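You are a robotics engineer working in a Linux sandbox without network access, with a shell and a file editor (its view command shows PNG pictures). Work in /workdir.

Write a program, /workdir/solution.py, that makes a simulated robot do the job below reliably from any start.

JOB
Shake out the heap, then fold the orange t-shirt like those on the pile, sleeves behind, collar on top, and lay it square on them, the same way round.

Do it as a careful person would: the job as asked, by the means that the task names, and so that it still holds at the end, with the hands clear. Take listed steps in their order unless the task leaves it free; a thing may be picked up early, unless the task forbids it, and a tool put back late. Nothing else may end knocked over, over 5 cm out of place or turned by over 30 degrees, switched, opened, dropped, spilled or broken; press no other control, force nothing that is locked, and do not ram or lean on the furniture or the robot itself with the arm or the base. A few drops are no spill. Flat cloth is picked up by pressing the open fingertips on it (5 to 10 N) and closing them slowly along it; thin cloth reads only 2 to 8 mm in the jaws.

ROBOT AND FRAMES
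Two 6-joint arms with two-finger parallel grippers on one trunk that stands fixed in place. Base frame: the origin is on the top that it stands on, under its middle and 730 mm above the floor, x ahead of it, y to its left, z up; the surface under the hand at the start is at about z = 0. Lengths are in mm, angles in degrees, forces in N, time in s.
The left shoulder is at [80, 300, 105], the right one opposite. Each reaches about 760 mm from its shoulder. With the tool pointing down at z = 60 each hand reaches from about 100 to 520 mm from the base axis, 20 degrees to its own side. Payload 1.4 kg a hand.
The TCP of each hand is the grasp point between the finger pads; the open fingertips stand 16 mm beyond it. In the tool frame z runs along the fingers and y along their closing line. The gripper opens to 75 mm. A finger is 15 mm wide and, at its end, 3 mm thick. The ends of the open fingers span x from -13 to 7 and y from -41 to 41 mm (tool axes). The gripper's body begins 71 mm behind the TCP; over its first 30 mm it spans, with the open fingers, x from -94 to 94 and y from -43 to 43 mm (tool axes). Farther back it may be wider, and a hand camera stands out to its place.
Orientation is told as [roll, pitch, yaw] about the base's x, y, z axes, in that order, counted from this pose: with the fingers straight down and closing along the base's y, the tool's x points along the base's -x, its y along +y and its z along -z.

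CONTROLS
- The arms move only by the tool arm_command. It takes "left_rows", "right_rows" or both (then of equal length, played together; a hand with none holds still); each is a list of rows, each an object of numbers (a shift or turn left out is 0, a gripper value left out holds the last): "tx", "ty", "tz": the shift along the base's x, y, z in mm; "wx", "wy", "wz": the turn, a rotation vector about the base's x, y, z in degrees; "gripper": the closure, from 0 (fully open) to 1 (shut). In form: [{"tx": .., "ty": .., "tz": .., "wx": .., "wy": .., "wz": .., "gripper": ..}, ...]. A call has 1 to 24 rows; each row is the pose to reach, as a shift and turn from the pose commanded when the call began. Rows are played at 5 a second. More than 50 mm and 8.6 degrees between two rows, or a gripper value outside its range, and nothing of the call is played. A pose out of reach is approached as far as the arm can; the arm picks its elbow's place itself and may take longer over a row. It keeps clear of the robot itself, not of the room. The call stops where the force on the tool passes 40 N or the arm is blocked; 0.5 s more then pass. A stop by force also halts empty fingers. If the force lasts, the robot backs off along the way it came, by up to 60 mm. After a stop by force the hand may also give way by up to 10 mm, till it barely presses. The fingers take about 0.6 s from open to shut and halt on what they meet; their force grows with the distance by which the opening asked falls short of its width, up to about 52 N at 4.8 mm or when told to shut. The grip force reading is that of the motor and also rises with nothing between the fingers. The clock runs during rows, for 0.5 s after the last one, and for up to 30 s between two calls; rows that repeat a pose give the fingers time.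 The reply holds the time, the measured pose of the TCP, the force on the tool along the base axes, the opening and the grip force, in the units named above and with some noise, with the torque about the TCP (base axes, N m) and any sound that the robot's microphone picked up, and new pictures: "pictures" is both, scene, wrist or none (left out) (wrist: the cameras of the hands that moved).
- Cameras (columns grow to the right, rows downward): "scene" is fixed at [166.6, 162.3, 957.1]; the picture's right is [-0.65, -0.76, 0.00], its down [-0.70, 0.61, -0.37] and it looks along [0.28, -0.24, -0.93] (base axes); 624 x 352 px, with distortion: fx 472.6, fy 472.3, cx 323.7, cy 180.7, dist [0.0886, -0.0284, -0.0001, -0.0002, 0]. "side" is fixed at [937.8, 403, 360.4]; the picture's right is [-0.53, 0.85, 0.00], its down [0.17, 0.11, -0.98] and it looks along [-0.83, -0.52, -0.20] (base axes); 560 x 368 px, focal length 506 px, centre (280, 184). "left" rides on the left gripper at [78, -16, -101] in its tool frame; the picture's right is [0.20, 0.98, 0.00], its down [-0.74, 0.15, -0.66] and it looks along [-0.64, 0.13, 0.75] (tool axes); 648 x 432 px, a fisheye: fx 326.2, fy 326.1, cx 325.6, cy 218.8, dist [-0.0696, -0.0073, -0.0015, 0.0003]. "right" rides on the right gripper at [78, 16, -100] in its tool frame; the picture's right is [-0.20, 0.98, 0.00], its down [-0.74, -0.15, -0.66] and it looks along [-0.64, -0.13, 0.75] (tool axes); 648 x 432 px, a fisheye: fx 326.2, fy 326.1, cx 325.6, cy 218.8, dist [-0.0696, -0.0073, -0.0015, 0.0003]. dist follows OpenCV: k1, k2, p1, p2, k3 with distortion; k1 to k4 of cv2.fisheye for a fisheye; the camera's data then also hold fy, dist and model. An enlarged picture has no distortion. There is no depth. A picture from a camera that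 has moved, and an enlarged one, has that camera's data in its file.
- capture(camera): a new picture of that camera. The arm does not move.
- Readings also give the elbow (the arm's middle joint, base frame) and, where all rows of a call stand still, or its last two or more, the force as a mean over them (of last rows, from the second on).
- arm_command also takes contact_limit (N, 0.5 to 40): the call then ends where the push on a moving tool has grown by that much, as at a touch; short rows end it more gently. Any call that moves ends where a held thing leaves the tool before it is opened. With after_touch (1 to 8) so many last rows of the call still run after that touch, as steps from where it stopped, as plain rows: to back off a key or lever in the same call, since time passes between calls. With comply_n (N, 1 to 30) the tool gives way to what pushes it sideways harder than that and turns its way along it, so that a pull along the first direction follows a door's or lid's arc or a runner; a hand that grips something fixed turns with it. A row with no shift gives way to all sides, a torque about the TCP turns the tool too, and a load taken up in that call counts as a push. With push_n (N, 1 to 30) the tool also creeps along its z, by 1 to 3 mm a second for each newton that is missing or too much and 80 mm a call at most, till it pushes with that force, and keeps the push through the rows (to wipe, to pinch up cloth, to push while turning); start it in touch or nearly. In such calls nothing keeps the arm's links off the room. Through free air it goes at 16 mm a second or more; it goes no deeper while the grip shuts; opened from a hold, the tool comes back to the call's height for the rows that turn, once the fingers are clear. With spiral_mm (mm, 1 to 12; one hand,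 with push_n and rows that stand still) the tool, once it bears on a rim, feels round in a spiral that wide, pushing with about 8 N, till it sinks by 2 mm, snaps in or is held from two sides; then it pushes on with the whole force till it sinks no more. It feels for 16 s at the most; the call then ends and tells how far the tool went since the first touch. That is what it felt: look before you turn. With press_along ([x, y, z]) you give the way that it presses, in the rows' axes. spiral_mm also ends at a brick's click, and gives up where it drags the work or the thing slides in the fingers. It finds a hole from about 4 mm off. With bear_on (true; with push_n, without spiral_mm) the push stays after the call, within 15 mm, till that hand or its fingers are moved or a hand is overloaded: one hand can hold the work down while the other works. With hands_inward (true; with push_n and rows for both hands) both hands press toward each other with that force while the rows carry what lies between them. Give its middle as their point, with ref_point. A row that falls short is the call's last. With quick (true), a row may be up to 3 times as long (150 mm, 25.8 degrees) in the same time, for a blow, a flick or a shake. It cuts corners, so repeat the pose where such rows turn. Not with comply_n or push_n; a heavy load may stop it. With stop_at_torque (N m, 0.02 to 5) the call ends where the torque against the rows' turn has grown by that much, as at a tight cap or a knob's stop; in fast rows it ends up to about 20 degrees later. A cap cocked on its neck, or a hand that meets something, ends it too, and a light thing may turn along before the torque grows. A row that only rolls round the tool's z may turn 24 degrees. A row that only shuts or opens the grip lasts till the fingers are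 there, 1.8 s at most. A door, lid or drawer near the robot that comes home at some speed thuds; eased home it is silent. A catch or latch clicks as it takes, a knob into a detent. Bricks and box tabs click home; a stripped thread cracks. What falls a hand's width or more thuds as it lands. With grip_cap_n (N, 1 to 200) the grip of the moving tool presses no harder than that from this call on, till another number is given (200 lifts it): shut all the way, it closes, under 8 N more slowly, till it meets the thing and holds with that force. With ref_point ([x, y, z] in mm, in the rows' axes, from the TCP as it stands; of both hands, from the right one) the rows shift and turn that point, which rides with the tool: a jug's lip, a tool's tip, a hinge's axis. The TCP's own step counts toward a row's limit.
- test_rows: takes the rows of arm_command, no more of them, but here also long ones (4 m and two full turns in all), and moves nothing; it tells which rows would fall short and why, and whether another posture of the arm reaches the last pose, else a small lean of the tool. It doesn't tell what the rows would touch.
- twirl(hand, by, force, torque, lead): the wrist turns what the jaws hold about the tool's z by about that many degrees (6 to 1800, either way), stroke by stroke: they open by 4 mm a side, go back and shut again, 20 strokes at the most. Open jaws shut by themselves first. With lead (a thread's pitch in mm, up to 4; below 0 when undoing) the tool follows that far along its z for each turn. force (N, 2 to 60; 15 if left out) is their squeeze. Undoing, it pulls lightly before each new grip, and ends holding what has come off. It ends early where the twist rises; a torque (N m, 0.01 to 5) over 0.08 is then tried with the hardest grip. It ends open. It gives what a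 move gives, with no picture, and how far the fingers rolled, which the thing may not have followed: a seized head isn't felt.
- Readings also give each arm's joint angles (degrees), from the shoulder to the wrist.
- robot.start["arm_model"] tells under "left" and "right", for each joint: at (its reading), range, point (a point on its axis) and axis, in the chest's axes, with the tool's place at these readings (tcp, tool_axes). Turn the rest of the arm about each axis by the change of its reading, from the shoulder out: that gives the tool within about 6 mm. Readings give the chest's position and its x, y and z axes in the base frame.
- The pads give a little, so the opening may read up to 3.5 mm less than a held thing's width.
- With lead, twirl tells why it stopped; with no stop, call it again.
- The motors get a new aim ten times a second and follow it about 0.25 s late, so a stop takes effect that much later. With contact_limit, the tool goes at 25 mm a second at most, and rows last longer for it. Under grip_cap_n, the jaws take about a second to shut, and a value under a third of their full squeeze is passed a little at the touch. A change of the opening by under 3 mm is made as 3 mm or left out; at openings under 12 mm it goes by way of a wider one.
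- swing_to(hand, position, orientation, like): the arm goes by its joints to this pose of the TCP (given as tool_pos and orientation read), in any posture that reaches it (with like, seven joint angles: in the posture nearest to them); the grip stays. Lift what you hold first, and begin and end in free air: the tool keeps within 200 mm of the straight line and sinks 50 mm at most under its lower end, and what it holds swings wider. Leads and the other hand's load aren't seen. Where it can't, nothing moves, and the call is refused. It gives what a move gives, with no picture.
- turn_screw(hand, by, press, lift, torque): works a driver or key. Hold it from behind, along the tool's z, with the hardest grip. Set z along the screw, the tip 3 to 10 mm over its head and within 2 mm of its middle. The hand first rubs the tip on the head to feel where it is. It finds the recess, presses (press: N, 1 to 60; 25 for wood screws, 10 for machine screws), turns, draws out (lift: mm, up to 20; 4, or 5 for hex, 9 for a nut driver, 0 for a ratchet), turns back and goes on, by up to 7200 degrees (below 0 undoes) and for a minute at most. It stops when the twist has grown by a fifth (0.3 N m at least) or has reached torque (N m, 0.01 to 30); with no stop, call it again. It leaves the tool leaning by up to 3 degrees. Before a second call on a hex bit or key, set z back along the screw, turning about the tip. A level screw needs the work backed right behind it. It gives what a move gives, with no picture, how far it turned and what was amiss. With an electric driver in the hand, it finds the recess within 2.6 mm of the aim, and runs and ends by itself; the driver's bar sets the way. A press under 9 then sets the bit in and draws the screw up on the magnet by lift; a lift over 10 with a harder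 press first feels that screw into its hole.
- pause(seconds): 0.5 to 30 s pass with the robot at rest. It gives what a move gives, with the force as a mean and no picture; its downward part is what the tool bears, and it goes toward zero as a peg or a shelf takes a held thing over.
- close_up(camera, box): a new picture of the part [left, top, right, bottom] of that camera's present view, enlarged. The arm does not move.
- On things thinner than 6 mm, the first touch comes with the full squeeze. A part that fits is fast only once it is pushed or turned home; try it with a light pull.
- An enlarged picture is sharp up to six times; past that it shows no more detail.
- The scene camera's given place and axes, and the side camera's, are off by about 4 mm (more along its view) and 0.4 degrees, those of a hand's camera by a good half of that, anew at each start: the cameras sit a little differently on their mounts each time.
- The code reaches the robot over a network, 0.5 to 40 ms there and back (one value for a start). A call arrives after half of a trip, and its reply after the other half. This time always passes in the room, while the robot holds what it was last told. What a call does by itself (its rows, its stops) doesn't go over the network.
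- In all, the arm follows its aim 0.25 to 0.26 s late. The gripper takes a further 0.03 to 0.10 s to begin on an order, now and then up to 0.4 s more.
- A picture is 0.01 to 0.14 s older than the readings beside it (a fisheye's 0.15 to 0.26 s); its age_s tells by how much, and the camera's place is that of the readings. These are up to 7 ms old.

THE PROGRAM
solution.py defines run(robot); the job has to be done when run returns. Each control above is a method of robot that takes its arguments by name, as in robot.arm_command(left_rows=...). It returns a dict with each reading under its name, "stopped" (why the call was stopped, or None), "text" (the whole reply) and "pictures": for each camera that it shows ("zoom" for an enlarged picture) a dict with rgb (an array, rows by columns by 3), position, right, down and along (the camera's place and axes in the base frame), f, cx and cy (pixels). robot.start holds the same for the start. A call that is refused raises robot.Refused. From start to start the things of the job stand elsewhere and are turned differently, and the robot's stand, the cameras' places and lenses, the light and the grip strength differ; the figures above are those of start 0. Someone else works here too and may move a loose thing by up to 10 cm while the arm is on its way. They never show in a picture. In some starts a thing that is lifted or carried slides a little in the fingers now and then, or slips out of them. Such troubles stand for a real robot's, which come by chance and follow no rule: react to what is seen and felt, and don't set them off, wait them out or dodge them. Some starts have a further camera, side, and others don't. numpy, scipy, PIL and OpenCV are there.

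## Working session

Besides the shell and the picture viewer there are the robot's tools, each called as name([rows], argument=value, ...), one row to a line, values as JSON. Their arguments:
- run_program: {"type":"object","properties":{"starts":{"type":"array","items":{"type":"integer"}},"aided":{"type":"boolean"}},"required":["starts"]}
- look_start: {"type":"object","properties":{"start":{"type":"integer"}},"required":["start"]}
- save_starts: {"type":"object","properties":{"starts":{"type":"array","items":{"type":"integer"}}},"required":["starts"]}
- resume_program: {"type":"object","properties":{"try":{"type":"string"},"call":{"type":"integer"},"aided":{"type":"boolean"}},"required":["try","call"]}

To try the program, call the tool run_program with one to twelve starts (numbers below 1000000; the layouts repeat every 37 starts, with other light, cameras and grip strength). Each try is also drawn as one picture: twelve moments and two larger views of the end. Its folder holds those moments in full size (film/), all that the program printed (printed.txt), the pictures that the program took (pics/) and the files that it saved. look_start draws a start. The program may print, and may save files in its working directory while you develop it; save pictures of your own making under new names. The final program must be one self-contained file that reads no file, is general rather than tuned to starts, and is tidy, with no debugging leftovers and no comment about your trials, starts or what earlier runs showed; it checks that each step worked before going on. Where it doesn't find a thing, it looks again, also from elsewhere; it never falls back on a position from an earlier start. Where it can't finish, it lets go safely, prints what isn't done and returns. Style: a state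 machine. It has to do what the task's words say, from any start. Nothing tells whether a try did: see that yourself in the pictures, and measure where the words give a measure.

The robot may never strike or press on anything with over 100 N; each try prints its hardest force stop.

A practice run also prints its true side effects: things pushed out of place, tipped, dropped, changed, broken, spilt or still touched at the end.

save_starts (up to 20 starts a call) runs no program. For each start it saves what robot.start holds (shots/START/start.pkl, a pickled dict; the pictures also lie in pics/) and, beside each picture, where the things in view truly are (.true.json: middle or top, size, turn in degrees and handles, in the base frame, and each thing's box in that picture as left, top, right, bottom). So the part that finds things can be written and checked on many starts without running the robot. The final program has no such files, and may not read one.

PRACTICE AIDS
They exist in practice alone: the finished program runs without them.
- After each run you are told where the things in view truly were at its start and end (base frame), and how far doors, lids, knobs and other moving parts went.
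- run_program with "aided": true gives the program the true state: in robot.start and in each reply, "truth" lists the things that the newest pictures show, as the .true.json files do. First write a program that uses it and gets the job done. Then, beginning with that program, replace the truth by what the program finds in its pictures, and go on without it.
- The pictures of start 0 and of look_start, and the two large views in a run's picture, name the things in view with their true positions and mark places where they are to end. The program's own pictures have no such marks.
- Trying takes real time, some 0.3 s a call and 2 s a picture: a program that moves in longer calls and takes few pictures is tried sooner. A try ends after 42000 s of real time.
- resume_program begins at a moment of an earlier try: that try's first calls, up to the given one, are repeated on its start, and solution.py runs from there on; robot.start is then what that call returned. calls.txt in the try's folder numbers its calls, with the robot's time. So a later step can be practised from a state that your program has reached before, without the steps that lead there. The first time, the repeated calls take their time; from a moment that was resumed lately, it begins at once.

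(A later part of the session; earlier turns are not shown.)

View /workdir/dev/m.png

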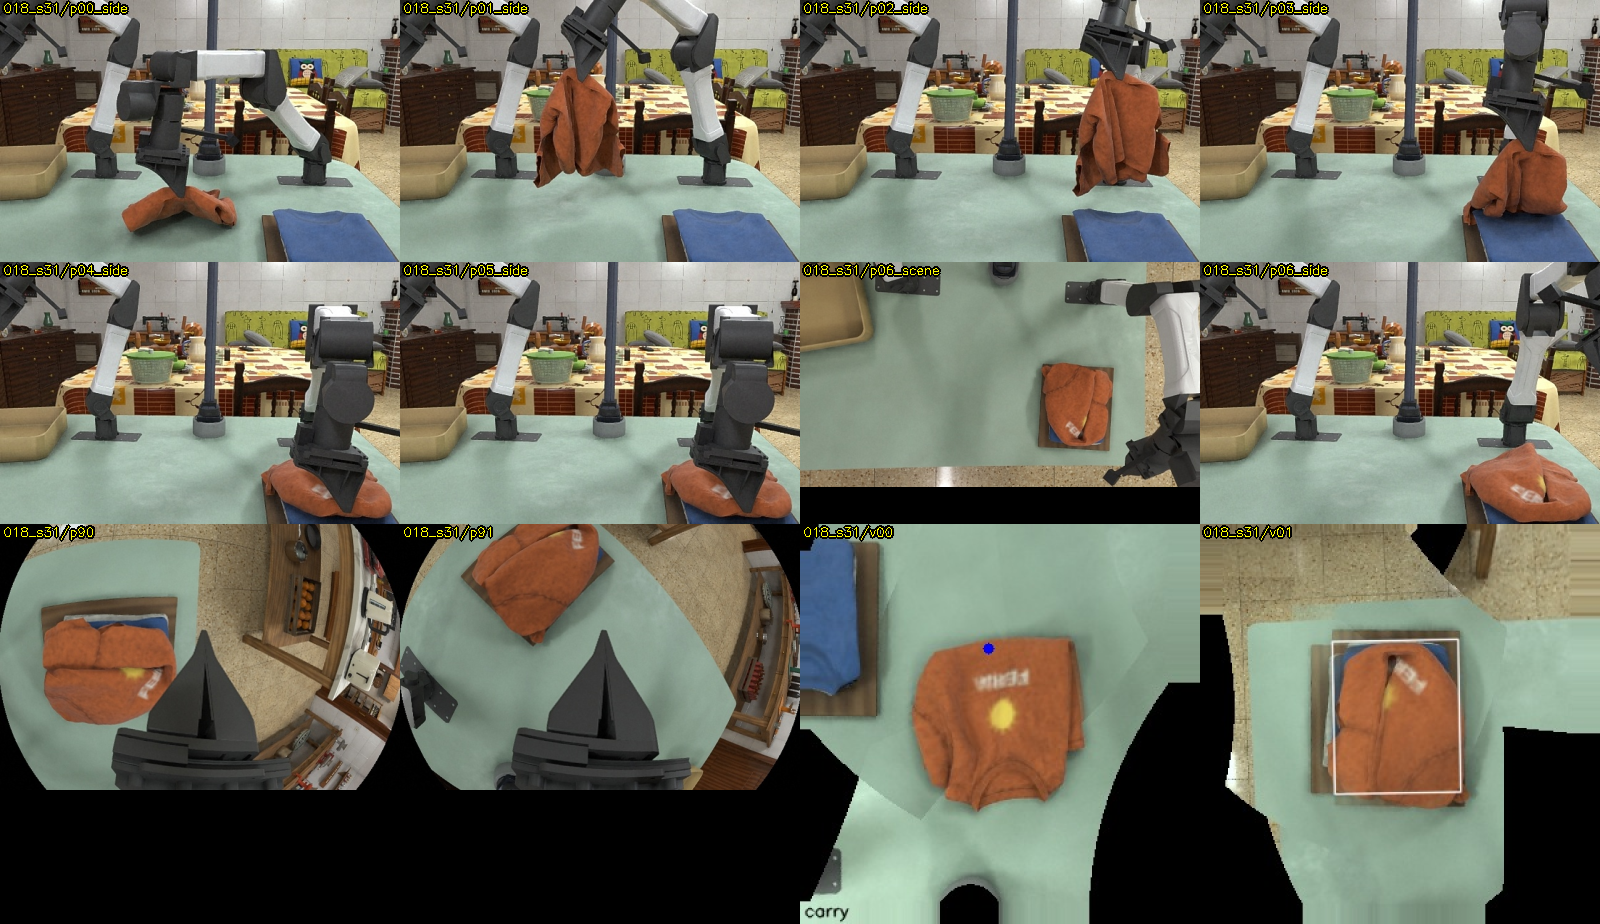

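View /workdir/dev/m0.png

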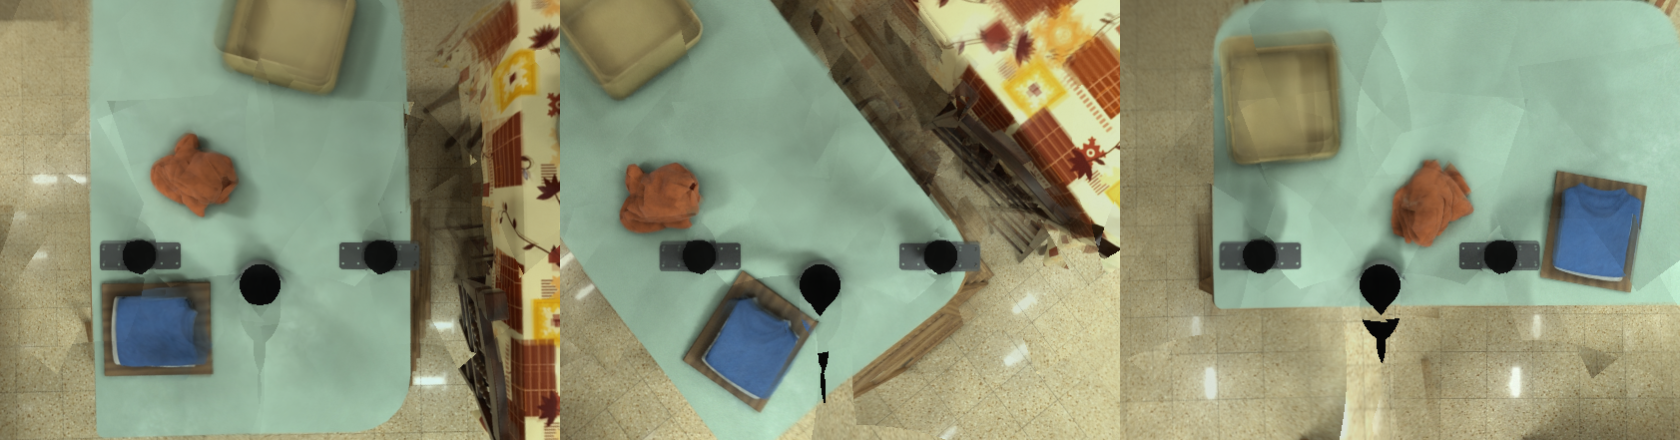

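```bash
cd /workdir; ls; ls dev dev/src; wc -l dev/src/*; cat dev/src/a_kin.py dev/src/b_cam.py
```

```text
dev
pics
runs
shots
solution.py
start0
dev:
ba.py
ba16.pkl
ba2.py
ba28.pkl
ba31.pkl
ba8.pkl
build.py
cal12.pkl
cal20.pkl
cal25.pkl
cal3.pkl
cal31.pkl
cal33.pkl
cal4.pkl
cal6.pkl
cam.py
col.py
e2.py
e3.py
e4.py
e5.py
e6.py
f1.py
f2.py
f3.py
f4.py
f5.py
fake.py
fl.py
g1.py
hook.py
hv.py
kin0.py
ld.py
lib0.py
look.py
look2.py
m.png
m0.png
m1.png
m12.png
m24.png
m36.png
mk.py
mont.py
mont2.py
pool.pkl
pool.py
sh.sh
src
surv.py
survey.txt
t.py
t1.py
t2.py
tcal.py
tfake.py
tres.py

dev/src:
a_kin.py
b_cam.py
c_rig.py
d_look.py
e_hold.py
f_spread.py
g_shirt.py
  188 dev/src/a_kin.py
  148 dev/src/b_cam.py
  120 dev/src/c_rig.py
  138 dev/src/d_look.py
  175 dev/src/e_hold.py
  123 dev/src/f_spread.py
   89 dev/src/g_shirt.py
  981 total
"""Shake out a heaped t-shirt, fold it like those on the pile and lay it on them."""
import itertools
from dataclasses import dataclass, replace

import cv2
import numpy as np
from scipy import ndimage
from scipy.spatial.transform import Rotation

# Lengths are in mm and angles in degrees throughout.

# ---------------------------------------------------------------- geometry

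UP = np.array([0.0, 0.0, 1.0])


def norm(v):
    return np.linalg.norm(v, axis=-1)


def unit(v):
    return v / (norm(v)[..., None] + 1e-9)


def heading(deg):
    return np.stack([np.cos(np.radians(deg)), np.sin(np.radians(deg))], -1)


def angle(v):
    return np.degrees(np.arctan2(v[..., 1], v[..., 0]))


def wrap(deg, period=360.0):
    return (deg + period / 2) % period - period / 2


def left_of(v):
    return np.stack([-v[..., 1], v[..., 0]], -1)


def at_height(xy, z):
    xy = np.asarray(xy, float)[..., :2]
    return np.concatenate([xy, np.broadcast_to(np.asarray(z, float)[..., None], xy[..., :1].shape)], -1)


def turn(axis, deg):
    """Rotation matrices about the x (0), y (1) or z (2) axis."""
    a = np.radians(deg)
    i, j = (axis + 1) % 3, (axis + 2) % 3
    m = np.zeros(np.shape(a) + (3, 3))
    m[..., axis, axis] = 1.0
    m[..., i, i] = m[..., j, j] = np.cos(a)
    m[..., j, i], m[..., i, j] = np.sin(a), -np.sin(a)
    return m


@dataclass
class Frame:
    """A place and a bearing on the table. Its own coordinates count along the bearing and to the left of it."""
    origin: np.ndarray
    bearing: float

    def place(self, local):
        return self.origin + np.asarray(local, float) @ turn(2, self.bearing)[:2, :2].T

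    def local(self, xy):
        return (np.asarray(xy)[..., :2] - self.origin) @ turn(2, self.bearing)[:2, :2]


# ---------------------------------------------------------------- arm model

HANDS = ("left", "right")
OTHER = {"left": "right", "right": "left"}
FINGERS_DOWN = np.diag([-1.0, 1.0, -1.0])
UPPER_ARM, FOREARM, WRIST, ELBOW_SET = 264.0, 252.3, 74.0, 13.77
TOOL = np.array([44.0, 0.0, 166.3])
JOINT_LOW = np.array([-144.0, -60.0, 30.0, -84.0, 12.0, -114.0])
JOINT_HIGH = np.array([168.0, 108.0, 148.0, 85.0, 168.0, 114.0])
STIFFNESS = np.array([80.0, 80.0, 80.0, 35.0, 18.0, 18.0]) * 1000.0  # N mm for each radian
MID_RANGE = np.array([0.0, 25.0, 75.0, 80.0, 90.0, 0.0])
# The arm as balls: foot, shoulder, upper arm, elbow, forearm, wrist, gripper, camera, fingers.
BALL_RADII = np.array([52, 50, 42, 42, 42, 52, 48, 42, 42, 48, 42, 42, 42, 44, 44, 18, 22, 32, 16], float)
TOOL_BALLS = np.array([[-44, 0, -125], [-50, 25, -88], [-50, -25, -88], [35, 0, -112], [80, 0, -104],
                       [-15, 0, -42], [0, 0, 0]], float)
MAST_BALLS = at_height(np.full((14, 2), [-12.0, 0.0]), np.arange(20.0, 580.0, 40.0))
MAST_RADII = np.where(MAST_BALLS[:, 2] < 130, 52.0, 32.0)


class Arm:
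    """Kinematics of one arm. Joint values are always motor readings; poses are where the tool really is."""

    def __init__(self, hand, errors=None):
        self.side = 1.0 if hand == "left" else -1.0
        self.foot = self.base = np.array([60.0, 300.0 * self.side, 105.0])
        self.offsets, self.sags = np.zeros(6), False
        if errors is not None:
            # The joints' offsets turn the tool everywhere, but hardly shift it in the middle of its range.
            self.errors, middle = errors, self.pose(MID_RANGE)[0]
            self.offsets, shift, self.camera_shift, self.camera_turn = np.split(errors, [6, 9, 12])
            self.base, self.sags = self.foot + shift + middle - self.pose(MID_RANGE)[0], True

    def deviation(self, q):
        """What the joints stand off their readings: fixed offsets and the sag under the links' weight."""
        d = np.zeros(q.shape) + self.offsets
        if self.sags:
            levers = np.sin(np.radians(np.cumsum(q[..., 1:4], -1) - [0.0, ELBOW_SET, 0.0]))
            d[..., 1:4] += levers @ np.array([[0.65, 0.0, 0.0], [0.39, 0.35, 0.0], [0.12, 0.11, 0.3]])
        return d

    def chain(self, q):
        q = np.asarray(q, float)
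        j1, j2, j3, j4, j5, j6 = np.moveaxis(q + self.deviation(q), -1, 0)
        yaw = turn(2, -self.side * j1)
        upper, fore, hand = (yaw @ turn(1, a) for a in (j2, j2 + j3 - ELBOW_SET, j2 + j3 + j4))
        shoulder = self.base + 20.0 * yaw[..., 0]
        elbow = shoulder + UPPER_ARM * upper[..., 2]
        wrist = elbow + FOREARM * fore[..., 2]
        cross = wrist + WRIST * hand[..., 2]
        axes = hand @ turn(0, -self.side * (j5 - 90.0)) @ turn(2, -self.side * j6)
        return shoulder, elbow, wrist, cross, fore, hand, axes

    def pose(self, q):
        _, _, _, cross, _, _, axes = self.chain(q)
        return cross + axes @ TOOL, axes

    def balls(self, q):
        shoulder, elbow, wrist, cross, fore, hand, axes = self.chain(q)
        knob = elbow - 58.0 * fore[..., 0]
        links = [np.broadcast_to(self.foot - 55.0 * UP, shoulder.shape)]
        links += [shoulder + (elbow - shoulder) * s for s in (0, 0.25, 0.5, 0.75, 1)]
        links += [knob + (wrist - knob) * s for s in (0, 1 / 3, 2 / 3, 1)] + [cross, cross - 55.0 * hand[..., 0]]
        return np.stack(links + [cross + axes @ (TOOL + ball) for ball in TOOL_BALLS], -2)

    def joints(self, p, axes):
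        """Readings that put the tool at this pose; NaN where it is out of reach."""
        d = p - axes @ TOOL - self.base
        out = at_height(heading(angle(d)), 0.0)
        x, z = axes[..., 0], axes[..., 2]
        pitch = np.arctan2((z * out).sum(-1), z[..., 2]) % (2 * np.pi)
        r = norm(d[..., :2]) - 20.0 - WRIST * np.sin(pitch)
        h = d[..., 2] - WRIST * np.cos(pitch)
        bend = np.arccos(np.clip((r * r + h * h - UPPER_ARM ** 2 - FOREARM ** 2) / (2 * UPPER_ARM * FOREARM), -1, 1))
        j2 = np.arctan2(r, h) - np.arctan2(FOREARM * np.sin(bend), UPPER_ARM + FOREARM * np.cos(bend))
        j3 = bend + np.radians(ELBOW_SET)
        j5 = np.pi / 2 + self.side * np.arcsin(np.clip(np.cross(out, z)[..., 2], -1, 1))
        unrolled = out * np.cos(pitch)[..., None] - UP * np.sin(pitch)[..., None]
        j6 = -self.side * np.arctan2((np.cross(unrolled, x) * z).sum(-1), (unrolled * x).sum(-1))
        real = np.degrees(np.stack([-self.side * np.radians(angle(d)), j2, j3, pitch - j2 - j3, j5, j6], -1))
        q = real - self.deviation(real - self.offsets)
        return np.where(((q > JOINT_LOW) & (q < JOINT_HIGH)).all(-1, keepdims=True), q, np.nan)

    def pressing(self, q, newtons):
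        """The aim with which the soft joints, held up at q, press the tool down with this force."""
        levers = (self.pose(q + np.degrees(1e-3) * np.eye(6))[0] - self.pose(q)[0])[:, 2] / 1e-3
        return q - np.degrees(newtons * levers / STIFFNESS)

    def bearing(self, p):
        return angle(np.asarray(p)[..., :2] - self.base[:2])

    def own_gap(self, balls):
        """Least distance of the hand from its own foot plate and upper arm, and of the arm from the robot's mast."""
        own = ball_gap(balls[..., 10:, :], BALL_RADII[10:], balls[..., :5, :], BALL_RADII[:5])
        mast = norm(balls[..., :2] - [-10.0, 0.0]) - BALL_RADII - np.where(balls[..., 2] < 160, 50.0, 28.0)
        plate = norm(np.maximum(np.abs(balls[..., -1, :] - self.foot * [1, 1, 0]) - [36.0, 100.0, 30.0], 0.0))
        return np.minimum.reduce([own, mast.min(-1), plate - 14.0])


def ball_gap(a, a_radii, b, b_radii):
    return (norm(a[..., :, None, :] - b[..., None, :, :]) - a_radii[:, None] - b_radii).min((-1, -2))


def arms_gap(a, b):
    radii = BALL_RADII + 18.0 * (np.arange(len(BALL_RADII)) < 5)
    return ball_gap(a, radii, b, radii)


NOMINAL = {hand: Arm(hand) for hand in HANDS}


def read_pose(reply, hand):
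    axes = Rotation.from_euler("xyz", reply[hand + "_orientation"], degrees=True).as_matrix() @ FINGERS_DOWN
    return np.array(reply[hand + "_tool_pos"], float), axes


def read_joints(reply, hand):
    return np.delete(np.array(reply[hand + "_joint angles"], float), 2)


# ---------------------------------------------------------------- hand cameras

class Camera:
    """The fisheye on one hand: its lens, its seat on the tool and the part of the picture that the hand leaves free."""

    def __init__(self, reply, hand):
        picture = reply["pictures"][hand]
        p, axes = read_pose(reply, hand)
        self.seat = axes.T @ (np.asarray(picture["position"]) - p)
        self.axes = Rotation.from_matrix(axes.T @ np.stack([picture[k] for k in ("right", "down", "along")], 1))
        self.focal = np.array([picture["f"], picture["fy"]])
        self.centre = np.array([picture["cx"], picture["cy"]]) - 0.5
        self.lens = np.r_[np.asarray(picture["dist"])[::-1], 1.0]

    def place(self, arm, q):
        p, axes = arm.pose(q)
        seated = Rotation.from_rotvec(arm.camera_turn, degrees=True) * self.axes
        return p + axes @ (self.seat + arm.camera_shift), axes @ seated.as_matrix()

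    def pixels(self, local):
        across = np.hypot(local[..., 0], local[..., 1]) + 1e-6
        theta = np.minimum(np.arctan2(across, local[..., 2]), 1.4)
        scale = theta * np.polyval(self.lens.astype(local.dtype), theta * theta) / across
        return local[..., :2] * scale[..., None] * self.focal.astype(local.dtype) + self.centre.astype(local.dtype)

    def rays(self, pixels):
        flat = (pixels - self.centre) / self.focal
        theta = bent = norm(flat)
        for _ in range(8):
            theta = bent / np.polyval(self.lens, theta * theta)
        return at_height(unit(flat) * np.sin(theta)[..., None], np.cos(theta))

    def margin(self, pixels):
        """How many pixels inside the picture and clear of the shut fingers these lie."""
        u, v = np.abs(pixels[..., 0] - self.centre[0]), pixels[..., 1]
        return np.minimum.reduce([v - 2, 318 - np.hypot(u, v - self.centre[1]), 0.62 * (150 + 1.25 * u - v), 320 - v])


@dataclass
class View:
    """One picture of a hand camera and the joints of both arms when it was taken."""
    hand: str
    rgb: np.ndarray
    joints: dict


def hidden(origin, points, balls, radii):
    """Whether one of the balls is in the way from origin (..., 3) to each of the points (n, 3)."""
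    sights, centres = unit(points - origin[..., None, :]), balls - origin[..., None, :]
    grazing = np.sqrt(np.maximum(norm(centres) ** 2 - radii ** 2, 0.0))
    return (sights @ np.swapaxes(centres, -1, -2) > grazing[..., None, :]).any(-1)


def sighting(rig, hand, joints, points):
    """For a hand's camera: its place, the pixels of these points, and how many pixels clear each one is."""
    camera, arm = rig.cameras[hand], rig.arms[hand]
    origin, axes = camera.place(arm, joints[hand])
    pixels = camera.pixels(((points - origin[..., None, :]) @ axes).astype(np.float32))
    others = np.vstack([rig.arms[OTHER[hand]].balls(joints[OTHER[hand]]), MAST_BALLS])
    blocked = hidden(origin, points, arm.balls(joints[hand])[..., :10, :], BALL_RADII[:10] + 4)
    blocked |= hidden(origin, points, others, np.r_[BALL_RADII + 4, MAST_RADII])
    return origin, pixels, np.where(blocked, -1.0, camera.margin(pixels))


class Grid:
    """A patch of a level plane as a picture whose columns run along x and whose rows run along y."""

    def __init__(self, points, border, step):
        points = np.reshape(points, (-1, 2))
        self.low, self.step = points.min(0) - border, step
        ticks = [np.arange(low, high + step / 2, step) for low, high in zip(self.low, points.max(0) + border)]
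        self.points = np.stack(np.meshgrid(*ticks), -1)
        self.shape = self.points.shape[:2]

    def cells(self, xy):
        return (np.asarray(xy)[..., :2] - self.low) / self.step

    def sample(self, image, xy):
        cells = np.clip(np.rint(np.nan_to_num(self.cells(xy))), 0, np.array(self.shape[::-1]) - 1).astype(int)
        return image[cells[..., 1], cells[..., 0]]

    def fill(self, polygon):
        corners = np.rint(8 * self.cells(polygon)).astype(np.int32)
        return cv2.fillPoly(np.zeros(self.shape, np.uint8), [corners], 1, shift=3) > 0

    def outline(self, mask):
        """The border of the largest blob, or None."""
        borders = cv2.findContours(mask.astype(np.uint8), cv2.RETR_EXTERNAL, cv2.CHAIN_APPROX_NONE)[0]
        return max(borders, key=cv2.contourArea)[:, 0] * self.step + self.low if borders else None

    def picture(self, rig, view, z):
        """A view laid on this patch at height z, and its pixels to the mm (zero where it shows nothing)."""
        points = at_height(self.points.reshape(-1, 2), z)
        origin, pixels, margin = sighting(rig, view.hand, view.joints, points)
        detail = rig.cameras[view.hand].focal[0] * (origin[2] - z) / norm(points - origin) ** 2
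        rgb = cv2.remap(view.rgb, pixels.reshape(*self.shape, 2), None, cv2.INTER_LINEAR)
        return rgb.astype(np.float32), np.where(margin > 0, detail, 0.0).reshape(self.shape)


# ---------------------------------------------------------------- self-calibration

# Expected size of: six joint offsets, the shift of the arm's foot, the camera's shift and its turn.
ERROR_SIZES = np.array([0.5, 0.4, 0.5, 2.5, 2.0, 3.0, 1.2, 1.2, 1.2, 1.6, 1.6, 1.6, 0.25, 0.25, 0.25])
# The marks are the ends of the dark plates on which the arms stand, each with the way it points along y.
MARKS = [(np.array([60.0, foot + 75.0 * way]), way) for foot in (300.0, -300.0) for way in (1, -1)]
PLATE_Z = 2.0


def find_marks(rig, view, reach):
    """The marks that show within reach of where they are expected, each with the pixel that shows it."""
    for mark, way in MARKS:
        grid, core = Grid(mark, 48.0 + reach, 1.0), Grid(mark, np.array([48.0, 40.0]), 1.0)
        if sighting(rig, view.hand, view.joints, at_height([mark], PLATE_Z))[2][0] < 5:
            continue
        across, along = np.moveaxis(core.points - mark, -1, 0)
        pattern = cv2.GaussianBlur(((np.abs(across) > 36) | (way * along > 25)).astype(np.float32), (0, 0), 1.5)
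        rgb, detail = grid.picture(rig, view, PLATE_Z)
        used = (way * along > -15).astype(np.float32)
        scores = np.nan_to_num(cv2.matchTemplate(rgb[..., 1], pattern, cv2.TM_CCOEFF_NORMED, mask=used), posinf=0.0)
        _, score, _, corner = cv2.minMaxLoc(scores)
        seen = grid.low + corner + mark - core.low
        if score > 0.8 and grid.sample(detail, seen) > 0.15:
            yield at_height(mark, PLATE_Z), sighting(rig, view.hand, view.joints, at_height([seen], PLATE_Z))[1][0]


def calibrate(rig, hand, views):
    """Fit an arm's errors to where its camera sees the marks; gives the number of sightings that agree."""
    camera, x, agreeing = rig.cameras[hand], np.zeros(len(ERROR_SIZES)), 0
    for reach, tolerances in ((60.0, (30, 15, 8, 5, 3, 3)), (20.0, (3, 2, 2)), (12.0, (2, 2))):
        found = [(v.joints[hand], *pair) for v in views if v.hand == hand for pair in find_marks(rig, v, reach)]
        if not found:
            return 0
        joints, marks, pixels = map(np.array, zip(*found))

        def misses(scaled):
            origins, axes = camera.place(Arm(hand, scaled * ERROR_SIZES), joints)
            return (camera.pixels(np.einsum("ni,nij->nj", marks - origins, axes)) - pixels).ravel()

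        for tolerance in tolerances:
            miss = misses(x)
            slopes = np.stack([(misses(x + 1e-3 * step) - miss) / 1e-3 for step in np.eye(len(x))], 1)
            weighted = slopes.T * np.repeat(1.5 / (1.0 + (norm(miss.reshape(-1, 2)) / tolerance) ** 2), 2)
            x -= np.linalg.solve(weighted @ slopes + np.eye(len(x)), weighted @ miss + x)
        rig.arms[hand] = Arm(hand, x * ERROR_SIZES)
        agreeing = int((norm(misses(x).reshape(-1, 2)) < 2.5).sum())
    return agreeing
```

```bash
cd /workdir; cat dev/src/c_rig.py dev/src/d_look.py
```

```text
# ---------------------------------------------------------------- motion

class Setback(Exception):
    """A step did not go as planned, so that the things have to be looked at anew."""


PARK = np.array([-60.0, -20.0, 75.0, 80.0, 90.0, 0.0])
JAWS = 75.0
ROW_NAMES = ("tx", "ty", "tz", "wx", "wy", "wz", "gripper")
# Paces, as the longest step between two rows.
CREEP, GENTLE, STEADY, BRISK, FLICK = 14.0, 26.0, 46.0, 90.0, 140.0


def between(keys, stations):
    """Values at fractional row numbers of a table."""
    keys = np.asarray(keys, float)
    flat = keys.reshape(len(keys), -1)
    columns = [np.interp(stations, np.arange(len(keys)), column) for column in flat.T]
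    return np.stack(columns, -1).reshape(np.shape(stations) + keys.shape[1:])


class Rig:
    """Both arms. Moves are queued as rows of postures and jaw openings, and played by flush."""

    def __init__(self, robot):
        self.robot, self.reply = robot, robot.start
        self.cameras = {hand: Camera(robot.start, hand) for hand in HANDS}
        self.arms = {hand: Arm(hand, np.zeros(len(ERROR_SIZES))) for hand in HANDS}
        self.random = np.random.default_rng(0)
        self.opening = dict.fromkeys(HANDS, JAWS)
        self.queue, self.aim, self.commanded = [], {}, {}
        self.take_stock()

    def take_stock(self):
        self.queue = []
        self.aim = self.joints()
        self.commanded = {hand: read_pose(self.reply, hand) for hand in HANDS}

    def joints(self):
        return {hand: read_joints(self.reply, hand) for hand in HANDS}

    def place(self, hand):
        return self.arms[hand].pose(read_joints(self.reply, hand))[0]

    def width(self, hand):
        return self.reply[hand + "_width"]

    def stay(self, rows=1, openings=None):
        self.opening = {**self.opening, **(openings or {})}
        self.queue += [(self.aim, self.opening)] * rows

    def lead(self, paths, pace, openings=None):
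        """Queue rows that take each of these hands through its postures, all in step."""
        keys = {hand: np.vstack([self.aim[hand], path]) for hand, path in paths.items()}
        legs = max(map(len, keys.values())) - 1
        stations = np.linspace(0, legs, 24 * legs + 1)
        effort = np.full(24 * legs, 1e-6)
        for hand, postures in keys.items():
            p, axes = NOMINAL[hand].pose(between(postures, stations))
            turns = Rotation.from_matrix(axes[1:] @ axes[:-1].transpose(0, 2, 1)).magnitude()
            effort = np.maximum.reduce([effort, norm(np.diff(p, axis=0)), 6.0 * np.degrees(turns)])
        spent = np.r_[0.0, np.cumsum(effort)]
        for station in np.interp(np.linspace(0, spent[-1], int(np.ceil(spent[-1] / pace)) + 1)[1:], spent, stations):
            self.aim = {**self.aim, **{hand: between(postures, station) for hand, postures in keys.items()}}
            self.stay(1, openings)

    def rows(self, hand, steps):
        """These steps as a table of shifts, turns and closures from the pose commanded last."""
        origin, origin_axes = self.commanded[hand]
        p, axes = NOMINAL[hand].pose([aim[hand] for aim, _ in steps])
        turns = Rotation.from_matrix(axes @ origin_axes.T).as_rotvec(degrees=True)
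        return np.c_[p - origin, turns, [1.0 - opening[hand] / JAWS for _, opening in steps]]

    def flush(self):
        while self.queue:
            tables = {hand: self.rows(hand, self.queue[:24]) for hand in HANDS}
            # A call stays short of a half turn, where the rotation vector jumps.
            count = min(np.cumprod(norm(table[:, 3:6]) < 160.0).sum() for table in tables.values())
            rows = {h + "_rows": [dict(zip(ROW_NAMES, row)) for row in tables[h][:count].tolist()] for h in HANDS}
            ends = {hand: NOMINAL[hand].pose(self.queue[count - 1][0][hand]) for hand in HANDS}
            self.queue = self.queue[count:]
            try:
                self.reply = self.robot.arm_command(**rows, quick=True)
            except self.robot.Refused as refusal:
                self.queue, self.aim = [], self.joints()
                raise Setback(f"a move was refused: {refusal}") from refusal
            self.commanded = ends
            if self.reply["stopped"] or "out of reach" in self.reply["text"]:
                self.take_stock()
                raise Setback(f"a move ended early: {self.reply['stopped'] or 'out of reach'}")

    def gaps(self, pairs):
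        """For pairs of postures: each arm's height over the table and gap to the robot, and the gap between them."""
        balls = [self.arms[hand].balls(pairs[:, i]) for i, hand in enumerate(HANDS)]
        heights = [(b[:, 5:, 2] - BALL_RADII[5:]).min(-1) for b in balls]
        return np.stack(heights + [self.arms[h].own_gap(b) for h, b in zip(HANDS, balls)] + [arms_gap(*balls)], -1)

    def travel(self, goals, openings=None):
        """Queue a way through free air to these postures."""
        ends = np.array([[self.aim[hand] for hand in HANDS], [goals.get(hand, self.aim[hand]) for hand in HANDS]])
        needed = np.minimum([100.0, 100.0, 15.0, 15.0, 30.0], self.gaps(ends).min(0) - 3.0)
        # Detours lead through blends of the two ends and the parked posture, with the first joint blended apart.
        blends = self.random.dirichlet([0.3] * 3, (1500, 2, 2, 2))[..., [0, 1, 1, 1, 1, 1], :]
        detours = (blends * np.stack([*ends, [PARK, PARK]], -1)).sum(-1)
        ways = [ends] + [np.array([ends[0], *detour[:1 + i % 2], ends[1]]) for i, detour in enumerate(detours)]
        for way in sorted(ways, key=lambda w: np.abs(np.diff(w, axis=0)).max((1, 2)).sum() + 10 * len(w)):
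            if (self.gaps(between(way, np.linspace(0, len(way) - 1, 20 * len(way)))) > needed).all():
                for pair in way[1:]:
                    self.lead(dict(zip(HANDS, pair)), BRISK, openings)
                return
        raise Setback("the arms find no free way")

    def photograph(self, hand, q):
        """A view from this posture, with the other arm parked."""
        self.travel({hand: q, OTHER[hand]: PARK}, dict.fromkeys(HANDS, 0.0))
        self.stay(2)
        self.flush()
        return View(hand, self.robot.capture(camera=hand)["pictures"][hand]["rgb"], self.joints())


# ---------------------------------------------------------------- looking

# Postures from which a hand's camera sees the marks and, between them, everything within the arm's reach.
SURVEY = np.array([
    [8, 23, 35, 67, 77, -109], [38, -10, 111, 76, 145, -95], [38, -36, 130, 76, 143, -77],
    [1, -29, 126, 70, 138, -91], [-67, -19, 118, 71, 130, -63], [-106, -26, 107, 77, 132, -107],
    [-111, -41, 99, 76, 100, 109], [-47, -30, 97, 80, 21, 108], [-25, -41, 131, 71, 23, 80],
    [-4, -17, 94, 63, 81, 106], [26, 13, 105, -2, 24, 107], [44, 4, 102, -14, 24, 104],
    [58, 13, 76, 80, 84, 93], [42, -4, 107, 78, 34, 73], [39, -17, 110, 78, 57, 28],
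    [46, 23, 53, 77, 76, -49], [51, 16, 71, 60, 60, -62]], float)


def redness(tint):
    return tint[..., 0] - tint[..., 1]


def blueness(tint):
    return tint[..., 2] - tint[..., 1]


def is_table(tint):
    return (np.abs(redness(tint)) < 0.11) & (np.abs(blueness(tint)) < 0.13) & (tint[..., 1] > -0.9)


def is_orange(tint):
    return (redness(tint) > 0.46) & (blueness(tint) < -0.1)


def is_blue(tint):
    return blueness(tint) - redness(tint) > 0.3


def disc(radius):
    return cv2.getStructuringElement(cv2.MORPH_ELLIPSE, (2 * radius + 1,) * 2)


def opened(mask, radius):
    return cv2.morphologyEx(mask.astype(np.uint8), cv2.MORPH_OPEN, disc(radius)) > 0


def closed(mask, radius):
    return cv2.morphologyEx(mask.astype(np.uint8), cv2.MORPH_CLOSE, disc(radius)) > 0


def depth_in(mask, step):
    """Distance from a mask's border, positive inside."""
    inner, outer = (cv2.distanceTransform(m.astype(np.uint8), cv2.DIST_L2, 5) for m in (mask, ~mask))
    return np.where(mask, inner - 0.5, 0.5 - outer) * step


class Mosaic:
    """Several views laid on one level patch. Colours are tints: logarithms relative to the table's colour."""

    def __init__(self, eyes, views, grid, z):
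        self.grid = grid
        pictures, self.details = map(np.array, zip(*(grid.picture(eyes.rig, view, z) for view in views)))
        self.tints = np.log(pictures + 4.0) - np.array([eyes.table_colour[v.hand] for v in views])[:, None, None]
        self.seen = self.details.max(0) > 0.1
        weights = self.details ** 6 + 1e-20
        self.tint = (self.tints * weights[..., None]).sum(0) / weights.sum(0)[..., None]

    def share(self, test):
        return (test(self.tints) * self.details ** 2).sum(0) / ((self.details ** 2).sum(0) + 1e-9) * self.seen

    def mask(self, test):
        """Where all good views agree on the colour; this leaves out what a raised thing only hides."""
        return (test(self.tints) | (self.details < 0.55 * self.details.max(0))).all(0) & self.seen


class Eyes:
    """Chooses where to look from, and takes the views."""

    def __init__(self, rig):
        self.rig, self.table_colour = rig, {}
        self.postures = rig.random.uniform([-130, -45, 35, -50, 18, -110], [160, 70, 150, 83, 162, 110], (45000, 6))
        arm = rig.arms["left"]
        balls, (origins, axes) = arm.balls(self.postures), rig.cameras["left"].place(arm, self.postures)
        high = ((balls[:, 5:, 2] - BALL_RADII[5:]).min(1) > 175) & (origins[:, 2] > 330) & (axes[:, 2, 2] < -0.3)
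        beside_mast = (np.hypot(np.maximum(balls[..., 0], 0.0), balls[..., 1]) - BALL_RADII).min(1)
        clear = (arm.own_gap(balls) > 50) & (beside_mast > 100)
        self.postures = self.postures[high & clear & (balls[..., 1].min(1) > -100)]

    def survey(self, hand, jitter=0.0):
        postures = np.clip(SURVEY + self.rig.random.uniform(-jitter, jitter, SURVEY.shape), JOINT_LOW, JOINT_HIGH)
        return [self.rig.photograph(hand, q) for q in postures]

    def learn_colours(self, views):
        grid = Grid([[0.0, -180.0], [260.0, 180.0]], 0.0, 6.0)
        for hand in HANDS:
            pictures = [grid.picture(self.rig, view, 0.0) for view in views if view.hand == hand]
            colours = np.log(np.concatenate([rgb[detail > 0] for rgb, detail in pictures]) + 4.0)
            self.table_colour[hand] = np.median(colours - colours[:, 1:2], 0) + np.median(colours[:, 1])

    def look(self, points, count, z=0.0):
        """Views that show edges of any direction at these points sharply, and not from behind."""
        points, options, blurs = at_height(points, z), [], []
        for hand in HANDS:
            origins, _, margins = sighting(self.rig, hand, {hand: self.postures, OTHER[hand]: PARK}, points)
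            away = points - origins[:, None]
            behind = np.maximum(away[..., :2] @ heading(np.arange(0.0, 360.0, 90.0)).T / -away[..., 2:], 0.0)
            pixel = norm(away) ** 2 / -away[..., 2] / self.rig.cameras[hand].focal[0]
            blurs.append(np.where((margins > 8)[..., None], 2.0 * pixel[..., None] + 8.0 * behind, 60.0))
            options += [(hand, q) for q in self.postures]
        blurs, chosen = np.concatenate(blurs).reshape(len(options), -1), [0] * count
        for i in list(range(count)) * 2:
            others = blurs[chosen[:i] + chosen[i + 1:]].min(0, initial=60.0)
            chosen[i] = int(np.minimum(blurs, others).sum(1).argmin())
        return [self.rig.photograph(*options[i]) for i in sorted(set(chosen))]


# ---------------------------------------------------------------- the table

class Table:
    """Where the table is free for the shirt, and how high a hand has to stay elsewhere."""

    def __init__(self):
        self.grid = Grid([[-620.0, -980.0], [900.0, 980.0]], 0.0, 6.0)
        self.bare = np.zeros(self.grid.shape, bool)
        self.room = self.inland = self.heights = None

    def update(self, eyes, views):
        mosaic = Mosaic(eyes, views, self.grid, 0.0)
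        bare = mosaic.share(lambda tint: is_table(tint) | is_orange(tint)) > 0.3
        if self.inland is None:
            border = self.grid.outline(opened(mosaic.share(is_table) > 0.5, 3))
            if border is None:
                raise Setback("the table is not in sight")
            self.inland = depth_in(self.grid.fill(cv2.convexHull(border.astype(np.float32))[:, 0]), self.grid.step)
            self.bare = bare
        self.bare = np.where(mosaic.details.max(0) > 0.42, bare, self.bare) & (self.inland > 0)
        plates = (np.abs(np.abs(self.grid.points - [60.0, 0.0]) - [0.0, 300.0]) < [40.0, 104.0]).all(-1)
        free = opened(closed(self.bare | plates, 2), 2)
        self.room = depth_in(free & ~plates, self.grid.step)
        heights = np.select([self.inland < -80, ~free & (self.inland > 10)], [150.0, 66.0], 0.0)
        self.heights = cv2.dilate(heights, disc(5))
        return mosaic
```

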